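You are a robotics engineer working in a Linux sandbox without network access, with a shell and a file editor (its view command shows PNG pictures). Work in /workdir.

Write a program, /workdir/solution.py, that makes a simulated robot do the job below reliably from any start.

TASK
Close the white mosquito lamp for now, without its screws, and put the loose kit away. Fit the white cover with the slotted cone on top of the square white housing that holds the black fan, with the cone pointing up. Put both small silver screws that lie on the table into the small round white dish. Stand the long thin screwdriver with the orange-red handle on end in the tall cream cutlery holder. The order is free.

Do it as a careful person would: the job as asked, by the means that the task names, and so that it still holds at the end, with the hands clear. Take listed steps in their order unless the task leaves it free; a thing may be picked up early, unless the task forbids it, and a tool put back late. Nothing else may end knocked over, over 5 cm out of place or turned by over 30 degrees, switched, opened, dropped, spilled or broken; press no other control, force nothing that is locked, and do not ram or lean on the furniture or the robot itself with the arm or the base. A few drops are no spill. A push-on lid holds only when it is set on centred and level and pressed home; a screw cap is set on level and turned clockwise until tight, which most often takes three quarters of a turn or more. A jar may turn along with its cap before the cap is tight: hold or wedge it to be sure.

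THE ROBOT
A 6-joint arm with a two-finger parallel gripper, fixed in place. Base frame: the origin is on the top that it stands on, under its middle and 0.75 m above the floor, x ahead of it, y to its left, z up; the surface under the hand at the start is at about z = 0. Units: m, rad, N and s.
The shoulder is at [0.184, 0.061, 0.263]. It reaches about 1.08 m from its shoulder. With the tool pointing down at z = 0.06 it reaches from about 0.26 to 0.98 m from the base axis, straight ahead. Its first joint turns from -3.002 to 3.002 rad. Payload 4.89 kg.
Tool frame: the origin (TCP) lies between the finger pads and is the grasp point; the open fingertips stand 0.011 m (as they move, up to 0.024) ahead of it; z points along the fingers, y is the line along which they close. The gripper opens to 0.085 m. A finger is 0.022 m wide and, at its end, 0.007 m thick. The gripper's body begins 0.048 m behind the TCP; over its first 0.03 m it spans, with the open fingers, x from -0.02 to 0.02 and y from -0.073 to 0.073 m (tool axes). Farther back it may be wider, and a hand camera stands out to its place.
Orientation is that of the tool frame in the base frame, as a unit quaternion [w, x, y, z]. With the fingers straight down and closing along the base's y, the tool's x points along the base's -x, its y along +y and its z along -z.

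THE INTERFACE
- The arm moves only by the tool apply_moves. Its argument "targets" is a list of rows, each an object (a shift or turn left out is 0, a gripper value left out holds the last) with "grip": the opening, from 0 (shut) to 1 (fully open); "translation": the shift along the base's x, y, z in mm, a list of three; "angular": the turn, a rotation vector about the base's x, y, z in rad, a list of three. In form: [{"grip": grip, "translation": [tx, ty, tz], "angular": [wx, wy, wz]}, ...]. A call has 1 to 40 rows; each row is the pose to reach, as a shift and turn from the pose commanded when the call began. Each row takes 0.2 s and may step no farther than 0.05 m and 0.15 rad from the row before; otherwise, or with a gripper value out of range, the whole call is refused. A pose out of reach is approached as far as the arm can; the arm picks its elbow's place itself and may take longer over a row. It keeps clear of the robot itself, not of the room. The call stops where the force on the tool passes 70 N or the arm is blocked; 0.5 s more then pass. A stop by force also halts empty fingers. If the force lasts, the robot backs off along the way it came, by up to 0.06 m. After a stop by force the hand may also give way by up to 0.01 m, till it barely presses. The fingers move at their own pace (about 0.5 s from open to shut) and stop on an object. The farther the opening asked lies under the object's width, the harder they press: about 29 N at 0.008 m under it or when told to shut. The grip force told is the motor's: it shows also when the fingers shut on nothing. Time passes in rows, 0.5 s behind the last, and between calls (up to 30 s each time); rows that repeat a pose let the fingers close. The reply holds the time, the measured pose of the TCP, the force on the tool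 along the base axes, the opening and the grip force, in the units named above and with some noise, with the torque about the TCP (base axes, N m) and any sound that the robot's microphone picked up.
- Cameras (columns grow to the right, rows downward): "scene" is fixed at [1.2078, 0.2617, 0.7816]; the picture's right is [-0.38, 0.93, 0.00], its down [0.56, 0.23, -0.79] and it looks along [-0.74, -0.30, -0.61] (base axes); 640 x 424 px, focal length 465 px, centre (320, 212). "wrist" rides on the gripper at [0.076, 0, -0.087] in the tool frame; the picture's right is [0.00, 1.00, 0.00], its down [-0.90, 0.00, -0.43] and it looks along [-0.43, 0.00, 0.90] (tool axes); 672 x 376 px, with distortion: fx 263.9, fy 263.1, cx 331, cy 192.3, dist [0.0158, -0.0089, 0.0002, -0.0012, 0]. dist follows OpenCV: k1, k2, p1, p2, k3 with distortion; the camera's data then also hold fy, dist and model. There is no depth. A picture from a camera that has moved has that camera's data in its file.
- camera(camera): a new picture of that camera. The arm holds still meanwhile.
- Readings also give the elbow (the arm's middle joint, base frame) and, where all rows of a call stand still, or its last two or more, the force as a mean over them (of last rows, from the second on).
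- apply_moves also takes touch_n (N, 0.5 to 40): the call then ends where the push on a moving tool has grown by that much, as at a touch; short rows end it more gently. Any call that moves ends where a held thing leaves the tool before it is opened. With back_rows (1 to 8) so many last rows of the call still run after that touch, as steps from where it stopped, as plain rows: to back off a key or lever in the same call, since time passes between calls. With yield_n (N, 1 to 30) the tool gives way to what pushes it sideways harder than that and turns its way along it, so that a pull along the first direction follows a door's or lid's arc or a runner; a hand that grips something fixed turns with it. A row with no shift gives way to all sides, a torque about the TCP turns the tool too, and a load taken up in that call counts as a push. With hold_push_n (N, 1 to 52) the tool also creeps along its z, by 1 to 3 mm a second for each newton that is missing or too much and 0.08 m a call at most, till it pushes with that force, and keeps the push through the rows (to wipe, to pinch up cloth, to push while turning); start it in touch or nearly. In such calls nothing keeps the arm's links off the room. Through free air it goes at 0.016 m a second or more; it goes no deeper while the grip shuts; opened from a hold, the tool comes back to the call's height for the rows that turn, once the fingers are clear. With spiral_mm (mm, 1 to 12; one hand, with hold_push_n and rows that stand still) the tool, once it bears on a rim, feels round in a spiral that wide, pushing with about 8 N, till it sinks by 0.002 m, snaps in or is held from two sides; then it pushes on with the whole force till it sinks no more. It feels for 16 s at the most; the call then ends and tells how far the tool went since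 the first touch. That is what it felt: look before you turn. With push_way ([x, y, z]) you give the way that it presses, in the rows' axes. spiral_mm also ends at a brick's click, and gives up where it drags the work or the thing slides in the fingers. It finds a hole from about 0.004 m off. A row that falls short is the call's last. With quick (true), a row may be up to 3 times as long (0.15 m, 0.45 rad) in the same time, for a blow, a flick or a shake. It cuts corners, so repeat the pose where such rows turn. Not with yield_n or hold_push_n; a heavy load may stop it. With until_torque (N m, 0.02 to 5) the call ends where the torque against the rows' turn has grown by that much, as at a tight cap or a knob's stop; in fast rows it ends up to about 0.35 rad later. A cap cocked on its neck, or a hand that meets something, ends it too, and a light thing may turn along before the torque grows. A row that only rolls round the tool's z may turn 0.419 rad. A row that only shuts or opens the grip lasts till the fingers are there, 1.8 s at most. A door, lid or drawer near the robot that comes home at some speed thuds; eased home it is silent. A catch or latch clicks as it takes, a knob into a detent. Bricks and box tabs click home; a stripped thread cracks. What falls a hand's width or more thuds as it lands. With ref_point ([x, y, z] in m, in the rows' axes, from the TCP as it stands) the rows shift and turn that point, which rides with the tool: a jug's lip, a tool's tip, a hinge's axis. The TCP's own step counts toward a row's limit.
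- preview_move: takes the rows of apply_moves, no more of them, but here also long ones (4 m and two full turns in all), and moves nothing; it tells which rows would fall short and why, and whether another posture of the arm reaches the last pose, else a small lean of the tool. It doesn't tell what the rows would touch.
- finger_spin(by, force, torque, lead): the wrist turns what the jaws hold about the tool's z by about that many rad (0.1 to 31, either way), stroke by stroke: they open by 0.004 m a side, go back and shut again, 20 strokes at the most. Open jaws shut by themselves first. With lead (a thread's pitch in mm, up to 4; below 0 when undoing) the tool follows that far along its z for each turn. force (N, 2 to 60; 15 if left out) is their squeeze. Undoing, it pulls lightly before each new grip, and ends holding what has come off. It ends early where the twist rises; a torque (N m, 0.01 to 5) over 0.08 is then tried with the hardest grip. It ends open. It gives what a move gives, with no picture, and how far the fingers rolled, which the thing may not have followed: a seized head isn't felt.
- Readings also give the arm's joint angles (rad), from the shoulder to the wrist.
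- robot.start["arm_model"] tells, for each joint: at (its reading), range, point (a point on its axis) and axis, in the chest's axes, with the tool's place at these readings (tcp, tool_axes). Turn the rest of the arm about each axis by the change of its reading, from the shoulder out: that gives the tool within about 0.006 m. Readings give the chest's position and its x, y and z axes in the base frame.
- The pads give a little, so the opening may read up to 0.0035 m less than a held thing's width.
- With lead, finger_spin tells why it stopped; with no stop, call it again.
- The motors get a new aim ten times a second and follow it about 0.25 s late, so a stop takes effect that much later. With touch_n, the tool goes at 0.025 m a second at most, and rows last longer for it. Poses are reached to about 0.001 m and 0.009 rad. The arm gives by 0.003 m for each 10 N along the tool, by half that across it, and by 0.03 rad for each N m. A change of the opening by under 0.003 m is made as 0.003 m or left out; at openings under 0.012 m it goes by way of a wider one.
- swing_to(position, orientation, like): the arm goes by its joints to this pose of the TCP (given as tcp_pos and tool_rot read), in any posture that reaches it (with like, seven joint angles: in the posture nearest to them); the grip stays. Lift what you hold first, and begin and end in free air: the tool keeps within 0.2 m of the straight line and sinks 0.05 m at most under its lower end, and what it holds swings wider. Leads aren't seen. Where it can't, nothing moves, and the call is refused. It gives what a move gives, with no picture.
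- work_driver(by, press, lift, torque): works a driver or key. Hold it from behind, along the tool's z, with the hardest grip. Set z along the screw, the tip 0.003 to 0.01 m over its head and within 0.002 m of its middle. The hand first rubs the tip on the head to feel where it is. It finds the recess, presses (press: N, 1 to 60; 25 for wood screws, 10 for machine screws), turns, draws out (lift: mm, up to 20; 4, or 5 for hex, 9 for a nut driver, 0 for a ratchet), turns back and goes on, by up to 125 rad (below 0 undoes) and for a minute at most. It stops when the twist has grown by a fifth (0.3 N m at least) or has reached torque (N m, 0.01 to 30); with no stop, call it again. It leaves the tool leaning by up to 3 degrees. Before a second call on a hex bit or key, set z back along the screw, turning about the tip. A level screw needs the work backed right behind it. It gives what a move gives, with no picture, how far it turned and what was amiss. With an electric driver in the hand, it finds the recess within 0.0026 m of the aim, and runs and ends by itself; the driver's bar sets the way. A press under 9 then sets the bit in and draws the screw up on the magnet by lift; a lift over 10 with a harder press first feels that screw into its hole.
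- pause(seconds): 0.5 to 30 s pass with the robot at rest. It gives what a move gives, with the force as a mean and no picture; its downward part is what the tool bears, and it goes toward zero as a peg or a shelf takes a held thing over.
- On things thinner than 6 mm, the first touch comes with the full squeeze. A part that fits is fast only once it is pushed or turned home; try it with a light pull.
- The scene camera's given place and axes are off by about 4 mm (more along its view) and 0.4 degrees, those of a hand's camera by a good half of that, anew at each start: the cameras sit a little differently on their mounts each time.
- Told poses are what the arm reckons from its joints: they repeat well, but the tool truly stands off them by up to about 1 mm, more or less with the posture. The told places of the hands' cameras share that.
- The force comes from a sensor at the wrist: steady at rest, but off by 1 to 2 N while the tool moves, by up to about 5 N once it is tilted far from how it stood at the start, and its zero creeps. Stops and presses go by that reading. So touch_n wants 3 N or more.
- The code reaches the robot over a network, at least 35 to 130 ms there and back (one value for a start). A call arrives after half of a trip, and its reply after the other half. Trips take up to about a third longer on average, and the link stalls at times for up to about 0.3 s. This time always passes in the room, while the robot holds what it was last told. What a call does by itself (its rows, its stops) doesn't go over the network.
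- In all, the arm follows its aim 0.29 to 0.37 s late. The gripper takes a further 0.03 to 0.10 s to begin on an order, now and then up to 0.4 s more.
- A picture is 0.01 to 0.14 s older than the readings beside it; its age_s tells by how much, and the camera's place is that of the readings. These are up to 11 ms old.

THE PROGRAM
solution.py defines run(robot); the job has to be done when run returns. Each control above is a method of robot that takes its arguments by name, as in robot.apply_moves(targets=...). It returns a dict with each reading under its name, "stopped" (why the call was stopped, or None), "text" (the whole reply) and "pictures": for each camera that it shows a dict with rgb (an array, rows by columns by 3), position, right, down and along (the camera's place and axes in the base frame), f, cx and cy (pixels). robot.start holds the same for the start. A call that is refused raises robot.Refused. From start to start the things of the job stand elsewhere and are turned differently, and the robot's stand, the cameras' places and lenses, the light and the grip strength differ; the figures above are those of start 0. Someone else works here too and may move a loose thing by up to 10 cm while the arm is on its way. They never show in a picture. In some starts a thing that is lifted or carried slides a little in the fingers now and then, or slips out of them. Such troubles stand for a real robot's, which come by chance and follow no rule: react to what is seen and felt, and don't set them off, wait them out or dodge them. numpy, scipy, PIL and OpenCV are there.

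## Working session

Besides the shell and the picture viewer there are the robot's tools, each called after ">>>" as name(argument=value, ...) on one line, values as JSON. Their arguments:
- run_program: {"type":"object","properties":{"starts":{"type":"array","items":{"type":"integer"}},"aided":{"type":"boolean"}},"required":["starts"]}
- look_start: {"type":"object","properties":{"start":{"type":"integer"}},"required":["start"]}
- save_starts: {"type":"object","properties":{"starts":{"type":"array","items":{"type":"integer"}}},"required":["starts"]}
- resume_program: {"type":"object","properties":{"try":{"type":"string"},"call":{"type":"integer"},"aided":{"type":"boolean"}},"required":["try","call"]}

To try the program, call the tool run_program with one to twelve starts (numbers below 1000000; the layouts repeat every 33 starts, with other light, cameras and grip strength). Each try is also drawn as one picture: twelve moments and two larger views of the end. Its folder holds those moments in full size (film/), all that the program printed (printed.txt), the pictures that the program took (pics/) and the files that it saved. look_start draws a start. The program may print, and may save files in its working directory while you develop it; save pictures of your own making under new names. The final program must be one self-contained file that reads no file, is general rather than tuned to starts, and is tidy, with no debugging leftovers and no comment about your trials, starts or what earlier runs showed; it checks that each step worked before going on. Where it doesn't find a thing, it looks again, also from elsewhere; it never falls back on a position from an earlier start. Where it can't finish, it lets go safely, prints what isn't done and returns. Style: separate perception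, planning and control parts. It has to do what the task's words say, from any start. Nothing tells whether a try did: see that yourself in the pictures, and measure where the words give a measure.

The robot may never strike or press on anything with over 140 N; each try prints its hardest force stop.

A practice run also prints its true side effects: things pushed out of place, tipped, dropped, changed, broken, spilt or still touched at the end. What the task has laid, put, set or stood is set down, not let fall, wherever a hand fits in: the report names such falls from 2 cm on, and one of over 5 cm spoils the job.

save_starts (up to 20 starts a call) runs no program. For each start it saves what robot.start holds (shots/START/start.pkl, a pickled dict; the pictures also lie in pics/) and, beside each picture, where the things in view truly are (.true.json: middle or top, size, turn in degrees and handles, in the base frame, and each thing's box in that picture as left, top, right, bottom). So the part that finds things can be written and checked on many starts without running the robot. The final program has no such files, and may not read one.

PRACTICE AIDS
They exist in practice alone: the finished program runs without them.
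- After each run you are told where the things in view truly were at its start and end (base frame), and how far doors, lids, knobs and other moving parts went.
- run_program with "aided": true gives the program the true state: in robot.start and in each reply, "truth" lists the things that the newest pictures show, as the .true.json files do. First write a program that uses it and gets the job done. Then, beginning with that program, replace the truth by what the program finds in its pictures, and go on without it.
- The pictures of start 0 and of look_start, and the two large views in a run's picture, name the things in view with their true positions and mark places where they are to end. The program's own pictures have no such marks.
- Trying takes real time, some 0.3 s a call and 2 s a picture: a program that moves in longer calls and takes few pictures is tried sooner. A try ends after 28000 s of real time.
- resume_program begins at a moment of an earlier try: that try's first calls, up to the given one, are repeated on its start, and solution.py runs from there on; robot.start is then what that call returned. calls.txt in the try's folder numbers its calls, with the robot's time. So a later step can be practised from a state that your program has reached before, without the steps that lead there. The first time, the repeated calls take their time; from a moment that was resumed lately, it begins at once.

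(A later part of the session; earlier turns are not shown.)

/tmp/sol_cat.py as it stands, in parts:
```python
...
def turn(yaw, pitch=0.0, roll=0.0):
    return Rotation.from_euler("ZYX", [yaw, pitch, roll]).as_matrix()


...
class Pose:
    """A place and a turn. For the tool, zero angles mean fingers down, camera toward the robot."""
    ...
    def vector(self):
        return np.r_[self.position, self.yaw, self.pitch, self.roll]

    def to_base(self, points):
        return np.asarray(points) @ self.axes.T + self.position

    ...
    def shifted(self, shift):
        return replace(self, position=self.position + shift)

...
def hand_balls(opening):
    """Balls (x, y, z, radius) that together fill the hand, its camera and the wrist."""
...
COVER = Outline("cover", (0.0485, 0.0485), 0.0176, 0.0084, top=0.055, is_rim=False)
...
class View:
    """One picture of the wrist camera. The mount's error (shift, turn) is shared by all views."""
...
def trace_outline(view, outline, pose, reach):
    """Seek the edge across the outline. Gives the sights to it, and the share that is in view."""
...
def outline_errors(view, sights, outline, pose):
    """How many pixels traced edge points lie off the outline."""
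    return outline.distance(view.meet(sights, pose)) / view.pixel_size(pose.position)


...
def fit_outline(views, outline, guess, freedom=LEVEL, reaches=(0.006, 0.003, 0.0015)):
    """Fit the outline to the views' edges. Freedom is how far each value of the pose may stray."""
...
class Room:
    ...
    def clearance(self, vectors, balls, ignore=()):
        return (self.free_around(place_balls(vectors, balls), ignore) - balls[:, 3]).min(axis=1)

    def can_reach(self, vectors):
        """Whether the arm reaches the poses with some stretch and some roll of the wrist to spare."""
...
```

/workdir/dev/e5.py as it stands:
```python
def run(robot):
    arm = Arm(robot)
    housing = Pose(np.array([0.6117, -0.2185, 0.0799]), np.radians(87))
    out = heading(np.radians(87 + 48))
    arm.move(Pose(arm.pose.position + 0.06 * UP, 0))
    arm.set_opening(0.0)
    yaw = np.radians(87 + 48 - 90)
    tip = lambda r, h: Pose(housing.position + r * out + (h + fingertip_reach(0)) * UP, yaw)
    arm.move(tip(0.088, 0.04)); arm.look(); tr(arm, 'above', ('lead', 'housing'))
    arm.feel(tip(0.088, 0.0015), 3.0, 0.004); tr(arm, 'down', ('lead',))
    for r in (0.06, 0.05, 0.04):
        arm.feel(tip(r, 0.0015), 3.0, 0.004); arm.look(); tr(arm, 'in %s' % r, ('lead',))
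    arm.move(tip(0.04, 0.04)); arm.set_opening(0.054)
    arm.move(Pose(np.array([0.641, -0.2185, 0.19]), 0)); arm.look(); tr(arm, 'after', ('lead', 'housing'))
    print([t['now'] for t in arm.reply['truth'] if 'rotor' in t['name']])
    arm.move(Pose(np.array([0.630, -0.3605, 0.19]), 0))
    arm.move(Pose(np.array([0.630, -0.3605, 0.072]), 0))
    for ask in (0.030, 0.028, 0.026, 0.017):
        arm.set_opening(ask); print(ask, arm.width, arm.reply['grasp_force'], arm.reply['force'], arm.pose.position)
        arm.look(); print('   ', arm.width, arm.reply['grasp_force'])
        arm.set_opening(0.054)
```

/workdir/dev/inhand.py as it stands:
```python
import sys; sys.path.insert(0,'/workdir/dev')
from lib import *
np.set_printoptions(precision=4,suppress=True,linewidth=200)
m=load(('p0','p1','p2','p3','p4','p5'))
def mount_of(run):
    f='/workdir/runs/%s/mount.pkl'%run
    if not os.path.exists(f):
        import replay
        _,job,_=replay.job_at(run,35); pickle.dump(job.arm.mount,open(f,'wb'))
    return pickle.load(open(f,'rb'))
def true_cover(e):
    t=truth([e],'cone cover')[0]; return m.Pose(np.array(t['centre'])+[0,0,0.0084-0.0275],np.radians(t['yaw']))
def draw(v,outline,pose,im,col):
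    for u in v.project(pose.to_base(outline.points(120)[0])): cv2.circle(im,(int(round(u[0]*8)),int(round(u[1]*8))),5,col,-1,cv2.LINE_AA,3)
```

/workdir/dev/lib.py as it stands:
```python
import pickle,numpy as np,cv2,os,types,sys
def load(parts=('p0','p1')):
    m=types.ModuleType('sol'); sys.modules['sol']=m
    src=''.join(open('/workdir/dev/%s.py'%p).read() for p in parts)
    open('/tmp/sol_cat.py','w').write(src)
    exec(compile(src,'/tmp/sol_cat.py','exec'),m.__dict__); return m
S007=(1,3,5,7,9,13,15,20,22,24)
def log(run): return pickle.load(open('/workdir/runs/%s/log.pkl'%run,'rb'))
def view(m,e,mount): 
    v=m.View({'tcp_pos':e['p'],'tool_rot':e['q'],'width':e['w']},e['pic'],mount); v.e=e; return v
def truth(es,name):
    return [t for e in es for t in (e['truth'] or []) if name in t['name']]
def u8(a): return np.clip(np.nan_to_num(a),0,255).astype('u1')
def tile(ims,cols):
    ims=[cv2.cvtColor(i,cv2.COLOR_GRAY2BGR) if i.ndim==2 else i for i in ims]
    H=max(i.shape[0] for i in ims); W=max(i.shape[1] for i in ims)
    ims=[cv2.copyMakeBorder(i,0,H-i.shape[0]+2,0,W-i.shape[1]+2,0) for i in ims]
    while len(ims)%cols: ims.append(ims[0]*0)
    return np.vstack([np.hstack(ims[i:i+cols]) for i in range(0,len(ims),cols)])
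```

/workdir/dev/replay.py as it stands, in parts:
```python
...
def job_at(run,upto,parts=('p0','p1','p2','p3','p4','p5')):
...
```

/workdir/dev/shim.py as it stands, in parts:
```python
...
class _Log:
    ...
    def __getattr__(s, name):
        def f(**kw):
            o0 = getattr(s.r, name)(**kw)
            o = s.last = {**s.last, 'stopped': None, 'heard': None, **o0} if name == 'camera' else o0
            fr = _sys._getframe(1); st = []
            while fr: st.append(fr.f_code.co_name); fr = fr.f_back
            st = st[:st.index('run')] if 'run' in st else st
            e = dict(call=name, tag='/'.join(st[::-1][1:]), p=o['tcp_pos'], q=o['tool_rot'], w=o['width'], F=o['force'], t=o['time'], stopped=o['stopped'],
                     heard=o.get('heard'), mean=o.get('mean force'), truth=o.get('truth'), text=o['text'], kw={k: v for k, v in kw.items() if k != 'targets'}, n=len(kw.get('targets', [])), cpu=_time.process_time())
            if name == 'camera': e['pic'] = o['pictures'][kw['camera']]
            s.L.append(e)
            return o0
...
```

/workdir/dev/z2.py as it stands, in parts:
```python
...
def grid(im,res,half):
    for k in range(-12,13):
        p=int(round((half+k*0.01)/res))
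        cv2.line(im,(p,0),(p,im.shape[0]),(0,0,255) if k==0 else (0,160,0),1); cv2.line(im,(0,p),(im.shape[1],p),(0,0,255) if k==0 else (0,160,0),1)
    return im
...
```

View /workdir/dev/m1.png

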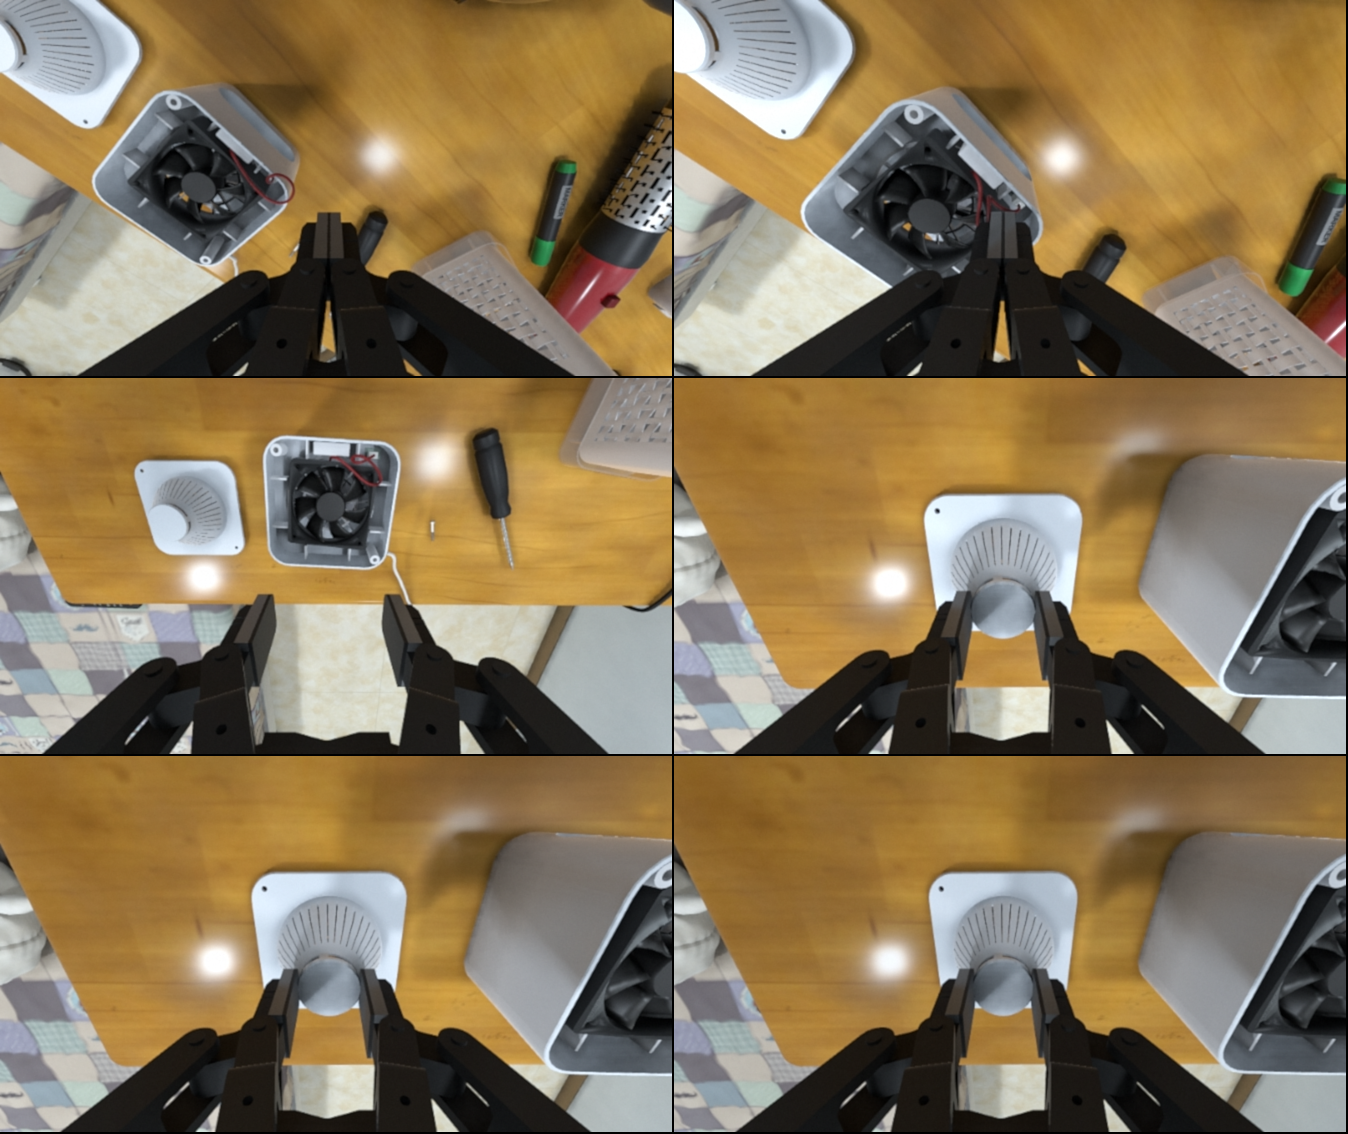

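```bash
cd /workdir && cat runs/018_start2/pics/333_wrist.json | head -c 900; cat > dev/sq.py <<'E'
import sys; sys.path.insert(0,'/workdir/dev')
from inhand import *
import json
from scipy.optimize import least_squares
run='017_start2'; L=log(run); mo=mount_of(run)
v0=view(m,L[257],mo); c0=m.fit_outline([v0],m.COVER,true_cover(L[257])).pose; print(c0.vector)
def fit(v,c):
    p=np.r_[0,0,0,1,1.]
    class O:
        is_rim=False
        def __init__(s,sx,sy,rel): s.A=m.turn(rel).T@np.diag([sx,sy,1])@m.turn(rel)
        def points(s,n):
            a,b=m.COVER.points(n); return a@s.A.T,b
        def distance(s,l): return m.COVER.distance(l@np.linalg.inv(s.A).T)
    def mk(p): return O(p[3],p[4],c.yaw-v.tool.yaw), m.replace(c.shifted([p[0],p[1],0]),yaw=c.yaw+p[2])
    for reach in (0.007,0.004,0.0015):
        s,_=m.trace_outline(v,*mk(p),reach)
        p=least_squares(lambda p:m.outline_errors(v,s,*mk(p)),p,loss='cauchy',f_scale=0.7,x_scale='jac').x
    e=m.outline_errors(v,s,*mk(p))
    return p,len(s),np.mean(np.abs(e)<1.2)
if __name__=='__main__':
  print(fit(v0,c0))
  for n,w in ((320,.032),(324,.0316),(329,.0308),(333,.030)):
    j=json.load(open('/workdir/runs/018_start2/pics/%d_wrist.json'%n))
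    pic=dict(L[257]['pic']); pic['rgb']=cv2.imread('/workdir/runs/018_start2/pics/%d_wrist.png'%n)[...,::-1]
    for k in ('position','right','down','along'): pic[k]=j[k]
    v=m.View({'tcp_pos':[.63,-.3604,.072],'tool_rot':[0,0,1,0],'width':w},pic,mo)
    print(w,w/.0328,fit(v,c0))
E
python3 dev/sq.py
```

```text
{"position": [0.5537, -0.3604, 0.1588], "right": [0.0056, 1.0, 0.0018], "down": [0.899, -0.0059, 0.438], "along": [0.438, -0.0007, -0.899], "f": 263.9, "cx": 331.0, "cy": 192.3, "fy": 263.1, "dist": [0.0158, -0.0089, 0.0002, -0.0012, 0], "model": "radial", "age_s": 0.037}[ 0.6303 -0.3599  0.0079  1.5714  0.      0.    ]
(array([0.    , 0.    , 0.0004, 1.0016, 0.9984]), 83, np.float64(0.9879518072289156))
0.032 0.975609756097561 (array([ 0.0034, -0.0004, -0.0005,  1.0719,  0.9699]), 82, np.float64(0.975609756097561))
0.0316 0.9634146341463414 (array([ 0.0021, -0.0004, -0.0004,  1.0462,  0.9534]), 79, np.float64(0.9746835443037974))
0.0308 0.9390243902439024 (array([ 0.0034, -0.0006, -0.0001,  1.0724,  0.9335]), 82, np.float64(0.975609756097561))
0.03 0.9146341463414633 (array([ 0.0034, -0.0006,  0.0006,  1.0713,  0.9134]), 81, np.float64(0.9753086419753086))
```

```bash
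cd /workdir && for s in 4 6 8 10; do echo == $s; python3 dev/show.py 017_start$s pick_cover 24 +cover +housing | grep -v check_p | cut -c1-150; done
```

```text
== 4
118 pick_co/go  630.5 -359.2 101.0 0 0 w54 F-0.6   |630 -360 27 y90 t0 |612 -218 40 y87 t0
121 pick_co/touch_d/feel  630.7 -359.3 70.8 0 0 w54 F0.4   |630 -360 27 y90 t0 |612 -218 40 y87 t0
124 pick_co/take/grasp  630.7 -359.4 72.2 0 0 w30 F2.4   |630 -360 27 y90 t0 |612 -218 40 y87 t0
125 pick_co/take  630.6 -359.3 100.6 0 0 w30 F-0.9   |630 -360 56 y90 t0 |612 -218 40 y87 t0
126 seat_co/go  605.1 -353.5 174.7 -3 -0 w30 F-0.5   |605 -354 130 y87 t0 |612 -218 40 y87 t0
128 seat_co/look cam 605.1 -353.5 174.6 -3 -0 w30 F-0.6   |605 -354 130 y87 t0 |612 -218 40 y87 t0
129 seat_co/press_h/go  585.9 -193.5 193.6 -3 0 w32 F-0.3   |585 -193 148 y90 t1 |612 -218 40 y87 t0
130 seat_co/press_h/weight  585.8 -193.6 193.6 -3 0 w32 F-0.4   |585 -194 148 y90 t1 |612 -218 40 y87 t0
131 seat_co/press_h/feel  585.7 -194.2 171.2 -3 0 w32 F-0.7   |585 -194 125 y91 t1 |612 -218 40 y87 t0
132 seat_co/press_h/feel  608.3 -218.5 171.1 -3 -0 w33 F-0.1   |608 -219 125 y91 t1 |612 -218 40 y87 t0
133 seat_co/press_h/feel  608.5 -218.5 157.3 -3 -0 w33 F0.1   |608 -219 112 y91 t1 |612 -218 40 y87 t0
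134 seat_co/press_h/feel_fo  612.2 -214.6 147.6 -4 0 w33 F7.6   |612 -215 102 y90 t1 |619 -215 40 y90 t0
135 seat_co/press_h  612.6 -215.5 147.6 -4 0 w33 F0.3   |612 -216 102 y90 t1 |619 -216 40 y90 t0
136 seat_co/press_h/weight  612.6 -215.7 147.6 -4 0 w33 F0.1   |612 -216 102 y90 t1 |619 -216 40 y90 t0
137 seat_co  612.5 -214.7 177.6 -4 0 w33 F-0.7   |612 -215 132 y90 t1 |619 -216 40 y90 t0
138 seat_co/go  615.5 -84.2 192.7 -3 0 w33 F-1.0   |615 -84 147 y91 t1 |619 -216 40 y90 t0
140 seat_co/look cam 615.5 -84.3 192.7 -3 0 w33 F-0.8   |615 -85 147 y91 t1 |619 -216 40 y90 t0
141 seat_co/press_h/go  594.9 -192.6 178.2 -4 -1 w33 F-0.6   |595 -193 133 y90 t0 |619 -216 40 y90 t0
== 6
115 pick_co/go  541.0 -476.3 101.2 -35 0 w54 F0.4   |540 -477 27 y60 t0 |612 -218 40 y87 t0
118 pick_co/touch_d/feel  540.8 -477.4 70.7 -35 -0 w54 F0.6   |540 -477 27 y60 t0 |612 -218 40 y87 t0
121 pick_co/take/grasp  541.1 -477.0 71.9 -35 -0 w32 F2.8   |540 -477 27 y61 t0 |612 -218 40 y87 t0
122 pick_co/take  540.9 -477.1 101.0 -35 -0 w32 F-0.3   |540 -477 56 y61 t0 |612 -218 40 y87 t0
123 seat_co/go  594.7 -353.2 174.1 -7 0 w32 F-0.5   |593 -353 129 y88 t0 |612 -218 40 y87 t0
125 seat_co/look cam 594.6 -353.3 174.1 -8 0 w32 F-0.4   |593 -353 129 y88 t0 |612 -218 40 y87 t0
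126 seat_co/press_h/go  589.5 -193.6 179.6 -8 -0 w32 F-0.4   |589 -194 135 y87 t0 |612 -218 40 y87 t0
127 seat_co/press_h/weight  589.5 -193.8 179.5 -8 -0 w32 F-0.4   |589 -194 135 y87 t0 |612 -218 40 y87 t0
128 seat_co/press_h/feel  588.7 -193.8 157.4 -8 -1 w32 F0.0   |588 -194 113 y87 t0 |612 -218 40 y87 t0
129 seat_co/press_h/feel  611.4 -217.9 157.0 -9 -0 w33 F-0.5   |611 -218 112 y87 t0 |612 -218 40 y87 t0
130 seat_co/press_h/feel  612.5 -218.5 145.9 -8 -0 w33 F5.4  snap |612 -219 101 y87 t0 |612 -218 40 y87 t0
131 seat_co/press_h  611.8 -219.0 146.2 -8 0 w33 F1.0   |611 -219 101 y87 t0 |611 -219 40 y87 t0
132 seat_co/press_h/weight  611.8 -219.0 146.2 -8 0 w33 F0.5   |611 -219 101 y87 t0 |611 -219 40 y87 t0
133 seat_co  611.5 -219.0 176.1 -8 -0 w33 F-2.5   |611 -219 131 y87 t0 |611 -219 70 y87 t0
134 seat_co/go  591.6 -352.2 179.9 -8 -0 w33 F-2.0   |591 -352 135 y87 t0 |591 -352 74 y87 t0
136 seat_co/look cam 591.6 -352.1 179.9 -8 -0 w33 F-1.9   |591 -352 135 y87 t0 |591 -352 74 y87 t0
137 seat_co/locate/go  633.3 -221.0 242.8 -8 -0 w33 F-2.3   |633 -221 198 y88 t0 |633 -221 137 y88 t0
== 8
115 pick_co/go  612.9 -446.7 100.6 91 0 w54 F-0.4   |612 -447 27 y169 t0 |612 -168 40 y87 t0
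118 pick_co/touch_d/feel  612.7 -446.9 71.2 92 0 w54 F-0.3   |612 -447 27 y169 t0 |612 -168 40 y87 t0
121 pick_co/take/grasp  612.3 -446.8 71.9 92 0 w32 F1.2   |613 -446 28 y168 t0 |612 -168 40 y87 t0
122 pick_co/take  612.2 -446.6 101.2 92 0 w32 F-1.6   |612 -446 57 y168 t0 |612 -168 40 y87 t0
123 seat_co/go  635.3 -301.9 175.6 10 0 w32 F-0.6   |636 -302 131 y86 t0 |612 -168 40 y87 t0
125 seat_co/look cam 635.2 -302.0 175.5 10 0 w32 F-0.8   |636 -302 131 y86 t0 |612 -168 40 y87 t0
126 seat_co/press_h/go  589.5 -143.3 175.7 10 -0 w32 F-0.8   |590 -143 131 y87 t0 |612 -168 40 y87 t0
127 seat_co/press_h/weight  589.5 -143.4 175.7 10 -0 w32 F-0.7   |590 -143 131 y87 t0 |612 -168 40 y87 t0
128 seat_co/press_h/feel  589.2 -144.0 153.4 10 0 w32 F-0.1   |589 -144 109 y87 t0 |612 -168 40 y87 t0
129 seat_co/press_h/feel  610.9 -168.7 153.3 11 0 w32 F-0.8   |611 -169 109 y87 t1 |612 -168 40 y87 t0
130 seat_co/press_h/feel  611.5 -168.5 145.9 11 -0 w32 F0.4  the force on the tool snap |612 -168 101 y87 t0 |612 -168 40 y87 t0
131 seat_co/press_h  611.4 -168.7 148.0 11 0 w32 F-2.5   |612 -168 104 y87 t1 |611 -168 42 y87 t1
132 seat_co/press_h/weight  611.4 -168.7 148.1 11 0 w32 F-2.4   |612 -168 104 y87 t1 |611 -168 42 y87 t1
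133 seat_co/press_h/feel  611.6 -168.4 146.3 10 0 w32 F0.0  the force on the tool  |612 -168 102 y87 t0 |611 -168 40 y87 t0
134 seat_co/let_go/release  611.6 -168.4 146.2 10 0 w54 F-0.3   |611 -168 101 y87 t0 |611 -168 40 y87 t0
135 seat_co/let_go  611.6 -168.6 176.0 10 0 w54 F-0.5   |611 -168 101 y87 t0 |611 -168 40 y87 t0
136 locate/go  640.5 -162.3 207.3 10 -0 w54 F-0.2   |611 -168 101 y87 t0 |611 -168 40 y87 t0
138 locate/look cam 640.4 -162.4 207.4 10 -0 w54 F-0.3   |611 -168 101 y87 t0 |611 -168 40 y87 t0
== 10
115 pick_co/go  630.2 -359.3 100.7 -0 -0 w54 F0.3   |630 -360 27 y90 t0 |612 -218 40 y87 t0
118 pick_co/touch_d/feel  631.0 -359.6 71.2 -0 0 w54 F-0.2   |630 -360 27 y90 t0 |612 -218 40 y87 t0
121 pick_co/take/grasp  630.8 -359.5 72.1 0 0 w31 F1.2   |630 -360 27 y90 t0 |612 -218 40 y87 t0
122 pick_co/take  631.0 -359.5 100.8 0 0 w31 F-0.8   |630 -360 56 y90 t0 |612 -218 40 y87 t0
123 seat_co/go  605.0 -353.6 175.3 -3 0 w31 F0.2   |604 -354 131 y87 t0 |612 -218 40 y87 t0
125 seat_co/look cam 605.0 -353.6 175.3 -3 0 w31 F0.1   |604 -354 131 y87 t0 |612 -218 40 y87 t0
126 seat_co/press_h/go  587.2 -193.5 187.7 -3 0 w31 F-0.4   |587 -193 143 y87 t0 |612 -218 40 y87 t0
127 seat_co/press_h/weight  587.2 -193.7 187.8 -3 0 w30 F-0.4   |587 -193 143 y87 t0 |612 -218 40 y87 t0
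128 seat_co/press_h/feel  587.6 -193.4 165.1 -3 0 w30 F-0.8   |587 -193 121 y87 t0 |612 -218 40 y87 t0
129 seat_co/press_h/feel  609.9 -217.9 165.1 -3 0 w33 F-0.8   |609 -218 120 y87 t0 |612 -218 40 y87 t0
130 seat_co/press_h/feel  610.0 -217.9 151.6 -3 0 w33 F-0.4   |609 -218 107 y87 t0 |612 -218 40 y87 t0
131 seat_co/press_h/feel_fo  612.1 -218.5 146.2 -3 0 w33 F5.0  it sank and bears aga snap |612 -219 101 y87 t0 |611 -218 40 y87 t0
132 seat_co/press_h  612.2 -218.3 148.5 -3 0 w33 F-1.4   |611 -218 104 y87 t0 |611 -218 42 y87 t0
133 seat_co/press_h/weight  612.2 -218.3 148.5 -3 0 w33 F-1.7   |611 -218 104 y87 t0 |611 -218 42 y87 t0
134 seat_co/press_h/feel  612.1 -218.4 146.4 -3 0 w33 F0.9  the force on the tool  |611 -218 102 y87 t1 |611 -218 40 y87 t0
135 seat_co/let_go/release  612.1 -218.4 146.4 -3 0 w54 F0.4  pop |612 -218 102 y85 t2 |610 -218 40 y87 t0
136 seat_co/let_go  611.9 -218.4 176.7 -3 0 w54 F-0.4   |612 -218 102 y85 t2 |610 -218 40 y87 t0
137 locate/go  641.4 -220.2 207.6 -3 0 w54 F-1.3   |612 -218 102 y85 t2 |610 -218 40 y87 t0
```

```bash
cd /workdir && cat runs/017_start11/printed.txt; python3 dev/show.py 017_start11 close_lamp 14 +cover +housing | cut -c1-150; for s in 2 4 6 10; do echo == $s; python3 - <<E
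import pickle
L=pickle.load(open('runs/017_start$s/log.pkl','rb'))
import re
for i,e in enumerate(L):
    if e['stopped'] and 'touch' not in e['tag'] and 'feel' not in e['tag'] or 'short' in e['text'] : print(i,e['tag'],e['p'],e['F'],e['stopped'],[l for l in e['text'].split('\n') if 'joint an' in l or 'short' in l])
E
done
```

```text
Done: stand the screwdriver in the cutlery holder
Done: put both screws into the dish
  the cover has moved
  there is no room to grip the cover
  there is no room to grip the cover
  there is no room to grip the cover
  there is no room to grip the cover
  there is no room to grip the cover
  there is no room to grip the cover
NOT done: fit the cover on the housing (there is no room to grip the cover)
103 locate/go  707.1 -183.3 141.2 -0 0 w54 F0.5   |630 -360 27 y90 t0 |612 -219 40 y87 t0
104 locate/go  662.4 -360.7 121.5 0 0 w54 F0.4   |630 -360 27 y90 t0 |612 -219 40 y87 t0
106 locate/look cam 662.5 -360.6 121.4 0 0 w54 F0.5   |630 -360 27 y90 t0 |612 -219 40 y87 t0
107 pick_co/go  631.0 -360.3 101.3 0 -0 w54 F0.0   |672 -414 27 y81 t0 |612 -219 40 y87 t0
109 pick_co/check_p/look cam 631.1 -360.1 101.3 0 0 w54 F0.1   |672 -414 27 y81 t0 |612 -219 40 y87 t0
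110 locate/go  663.1 -359.9 121.3 0 0 w54 F0.5   |672 -414 27 y81 t0 |612 -219 40 y87 t0
112 locate/look cam 663.0 -360.0 121.5 0 0 w54 F0.7   |672 -414 27 y81 t0 |612 -219 40 y87 t0
113 locate/go  678.2 -418.4 241.2 -46 0 w54 F-1.1   |672 -414 27 y81 t0 |612 -219 40 y87 t0
115 locate/look cam 678.2 -418.3 241.3 -46 0 w54 F-0.9   |672 -414 27 y81 t0 |612 -219 40 y87 t0
116 locate/go  677.5 -418.8 241.4 -46 0 w54 F-1.2   |672 -414 27 y81 t0 |612 -219 40 y87 t0
== 2
466 move/follow/trace/call [0.3351, 0.6956, 0.2933] [0.4, 0.3, -0.1] stopped in row 3: the held thing left the tool; the commanded pose is now the measured one ['joint angles: [1.012, 0.627, 0.0, 1.129, 1.761, 1.567, -0.485]']
== 4
== 6
148 recover/go/follow/trace/call [0.5467, -0.4714, 0.1459] [0.3, 1.6, 4.6] stopped in row 2: the force on the tool passed its limit at 78 N (the readings are from after the stop); the commanded pose is now the measured one ['joint angles: [-0.974, 0.6, 0.0, 1.592, 2.211, 1.557, -0.314]']
306 move/follow/trace/call [0.3334, 0.6947, 0.2892] [0.1, -0.3, -0.2] stopped in row 3: the held thing left the tool; the commanded pose is now the measured one ['joint angles: [1.018, 0.632, 0.0, 1.131, 1.758, 1.578, -0.475]']
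== 10
306 move/follow/trace/call [0.3299, 0.6959, 0.2886] [-0.3, 0.7, -0.5] stopped in row 3: the held thing left the tool; the commanded pose is now the measured one ['joint angles: [1.021, 0.63, 0.0, 1.134, 1.761, 1.573, -0.471]']
```

```bash
cd /workdir && python3 dev/show.py 017_start10 286 310 +all | cut -c1-150; python3 - <<E
import pickle
L=pickle.load(open('runs/017_start10/log.pkl','rb'))
for i in range(298,307): print(i,L[i]['n'],L[i]['t'],[l for l in L[i]['text'].split('\n') if 'joint an' in l or 'note' in l or 'short' in l])
print(L[-2]['text'])
E
python3 dev/show.py 017_start4 0 1000 +all | tail -8 | cut -c1-150
```

```text
286 survey/look cam 615.3 260.9 315.4 25 35 w85 F0.0   |640 300 11 y90 t0
287 survey  673.6 0.3 315.3 0 34 w85 F-0.2   |640 300 11 y90 t0
289 survey/look cam 673.6 0.5 315.3 0 34 w85 F-0.1   |640 300 11 y90 t0
290 survey  615.4 -261.5 315.3 -25 34 w85 F-1.0   |640 300 11 y90 t0
292 survey/look cam 615.5 -261.4 315.3 -26 34 w85 F-0.9   |640 300 11 y90 t0
293 survey  450.7 -472.3 315.4 -50 34 w85 F-0.9   |640 300 11 y90 t0
295 survey/look cam 450.9 -472.2 315.4 -50 34 w85 F-0.9   |640 300 11 y90 t0
296 locate/go  450.9 -472.2 315.3 -50 34 w54 F-0.9   |640 300 11 y90 t0
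297 locate/go  366.4 381.3 315.7 -14 9 w54 F0.1   |640 300 11 y90 t0
298 locate/go  336.6 689.8 241.2 -0 -0 w54 F0.0   |640 300 11 y90 t0
300 locate/look cam 336.6 689.8 241.4 -0 -0 w54 F0.1   |640 300 11 y90 t0
301 locate/go  331.8 696.3 240.0 86 0 w54 F11.8   |640 300 11 y90 t0
302 locate/go  337.5 690.0 240.1 0 -0 w53 F9.1   |640 300 11 y90 t0
304 locate/look cam 337.5 690.0 240.1 0 -0 w53 F9.2   |640 300 11 y90 t0
305 locate/go  330.4 696.8 239.7 85 -0 w56 F20.9   |640 300 11 y90 t0
306   329.9 695.9 288.6 86 0 w54 F-0.5  the held thing left t  |640 300 11 y90 t0
298 14 532.2 ['joint angles: [1.009, 0.649, 0.0, 1.23, 1.881, 1.573, 1.009]']
299 0 533.3 ['joint angles: [1.009, 0.648, 0.0, 1.23, 1.883, 1.573, 1.009]']
300 0 533.3 []
301 18 538.5 ['joint angles: [1.019, 0.661, 0.0, 1.211, 1.873, 1.571, -0.483]']
302 16 542.5 ['joint angles: [1.007, 0.651, 0.0, 1.229, 1.881, 1.569, 1.0]']
303 0 543.5 ['joint angles: [1.007, 0.651, 0.0, 1.229, 1.881, 1.569, 1.002]']
304 0 543.5 []
305 18 548.0 ['joint angles: [1.021, 0.66, 0.0, 1.215, 1.88, 1.571, -0.464]']
306 3 549.1 ['joint angles: [1.021, 0.63, 0.0, 1.134, 1.761, 1.573, -0.471]']
time: 548.0
tcp_pos: [0.3304, 0.6968, 0.2397]
tool_rot: [0.002, -0.676, 0.737, 0.001]
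force: [-0.3, -1.1, 20.9]
ft_torque: [-0.09, 0.15, -0.26]
width: 0.0556
grasp_force: 5.6
joint angles: [1.021, 0.66, 0.0, 1.215, 1.88, 1.571, -0.464]
elbow: [0.19, 0.2261, 0.5991]
joints allow a turn about the tool's z of: [3.491, -2.443]
chest position: [0.0, 0.0, 0.2628]
chest axes: [[1.0, 0.0, 0.0002], [0.0, 1.0, 0.0005], [-0.0002, -0.0005, 1.0]]
272 survey  450.9 -473.6 314.9 -50 35 w85 F1.1   |640 300 11 y90 t0
274 survey/look cam 451.1 -473.5 314.9 -50 35 w85 F1.1   |640 300 11 y90 t0
275 locate/go  451.1 -473.5 314.9 -50 35 w54 F1.1   |640 300 11 y90 t0
276 locate/go  368.4 382.5 315.3 -13 9 w54 F0.0   |640 300 11 y90 t0
277 locate/go  338.4 688.9 241.2 0 0 w54 F0.4   |640 300 11 y90 t0
279 locate/look cam 338.4 688.8 241.3 0 0 w54 F0.3   |640 300 11 y90 t0
280 locate/go  333.7 698.3 240.1 86 -0 w55 F11.6   |640 300 11 y90 t0
281   333.7 697.0 293.1 86 0 w54 F-0.2   |640 300 11 y90 t0
```

```bash
cd /workdir
python3 - <<'E'
import sys; sys.path.insert(0,'dev')
import replay, numpy as np
np.set_printoptions(precision=4,suppress=True,linewidth=200)
m,job,L=replay.job_at('017_start11',113)
room=job.room; cover=job.things[m.COVER]; print(cover.vector)
knob = cover.to_base([0, 0, m.COVER.top - m.COVER.height + 0.016])
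for yaw in np.arange(-14,15,2)*0.2:
    g=m.Pose(knob,yaw); print(round(yaw,1),room.clearance(g.vector[None],m.hand_balls(0.054),[m.COVER]),room.can_reach(g.vector[None]))
print(room.shoulder)
import pickle
print(pickle.load(open('runs/017_start11/start.pkl','rb'))['arm_model'])
E
```

```text
Done: stand the screwdriver in the cutlery holder
Done: put both screws into the dish
  the cover has moved
  there is no room to grip the cover
[ 0.6737 -0.4143  0.0084  2.9822  0.      0.    ]
-2.8 [-0.0145] [ True]
-2.4 [-0.0145] [ True]
-2.0 [-0.0145] [ True]
-1.6 [-0.0133] [ True]
-1.2 [-0.0223] [ True]
-0.8 [-0.0235] [ True]
-0.4 [-0.0222] [ True]
0.0 [-0.0133] [ True]
0.4 [-0.0145] [ True]
0.8 [-0.0145] [ True]
1.2 [-0.0145] [ True]
1.6 [-0.011] [ True]
2.0 [-0.0255] [ True]
2.4 [-0.0255] [False]
2.8 [-0.0163] [False]
[0.0599 0.     0.2631]
{'at': [0.28588, -0.07522, 0.0, 1.568, 1.4954, 1.57045, 0.28414], 'range': [[-2.96706, 2.96706], [-1.65806, 1.95477], [0.0, 0.0], [0.03491, 2.86234], [-1.15192, 4.76475], [-2.96706, 2.96706], [-3.05433, 3.05433]], 'point': [[0.06, 0.0, 0.0], [0.0211, 0.1324, 0.0], [0.0211, 0.1324, 0.0], [0.0274, -0.0023, 0.4238], [0.4023, 0.1079, 0.4544], [0.3665, 0.2298, 0.4544], [0.4627, 0.2581, 0.3546]], 'axis': [[0.0, 0.0, 1.0], [-0.282, 0.9594, 0.0], [0.0, 0.0, 0.0], [-0.282, 0.9594, 0.0], [0.282, -0.9594, 0.0], [-0.9594, -0.282, -0.0026], [0.0024, 0.0011, -1.0]], 'slides': [False, False, False, False, False, False, False], 'tcp': [0.463, 0.2582, 0.2126], 'tool_axes': [[-1.0, -0.0018, -0.0024], [-0.0018, 1.0, 0.0011], [0.0024, 0.0011, -1.0]]}
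```

```bash
cd /workdir && python3 - <<'E'
import sys; sys.path.insert(0,'dev')
import replay, numpy as np, cv2
from lib import *
np.set_printoptions(precision=4,suppress=True,linewidth=200)
m,job,L=replay.job_at('017_start11',113)
room=job.room
H=(room.distances<0).sum(axis=2)*5
im=cv2.applyColorMap(u8(H),cv2.COLORMAP_TURBO); im[room.table_margin<=0]//=3
im=cv2.resize(im,None,fx=4,fy=4,interpolation=0)
for o,p in job.things.items():
    for q in p.to_base(o.points(40)[0]): 
        c=(q[:2]-room.grid.low)/0.005*4+2; cv2.circle(im,(int(c[1]),int(c[0])),1,(255,255,255),-1)
vs=[L[i]['pic']['rgb'][...,::-1] for i in range(len(L)) if L[i]['call']=='camera' and 'survey' in L[i]['tag'] and 'calib' not in L[i]['tag']]
cv2.imwrite('dev/m1.png',np.vstack([cv2.resize(im,(1344,im.shape[0]*1344//im.shape[1])),np.hstack([vs[0],vs[-1]])]))
E
```

```text
Done: stand the screwdriver in the cutlery holder
Done: put both screws into the dish
  the cover has moved
  there is no room to grip the cover
```

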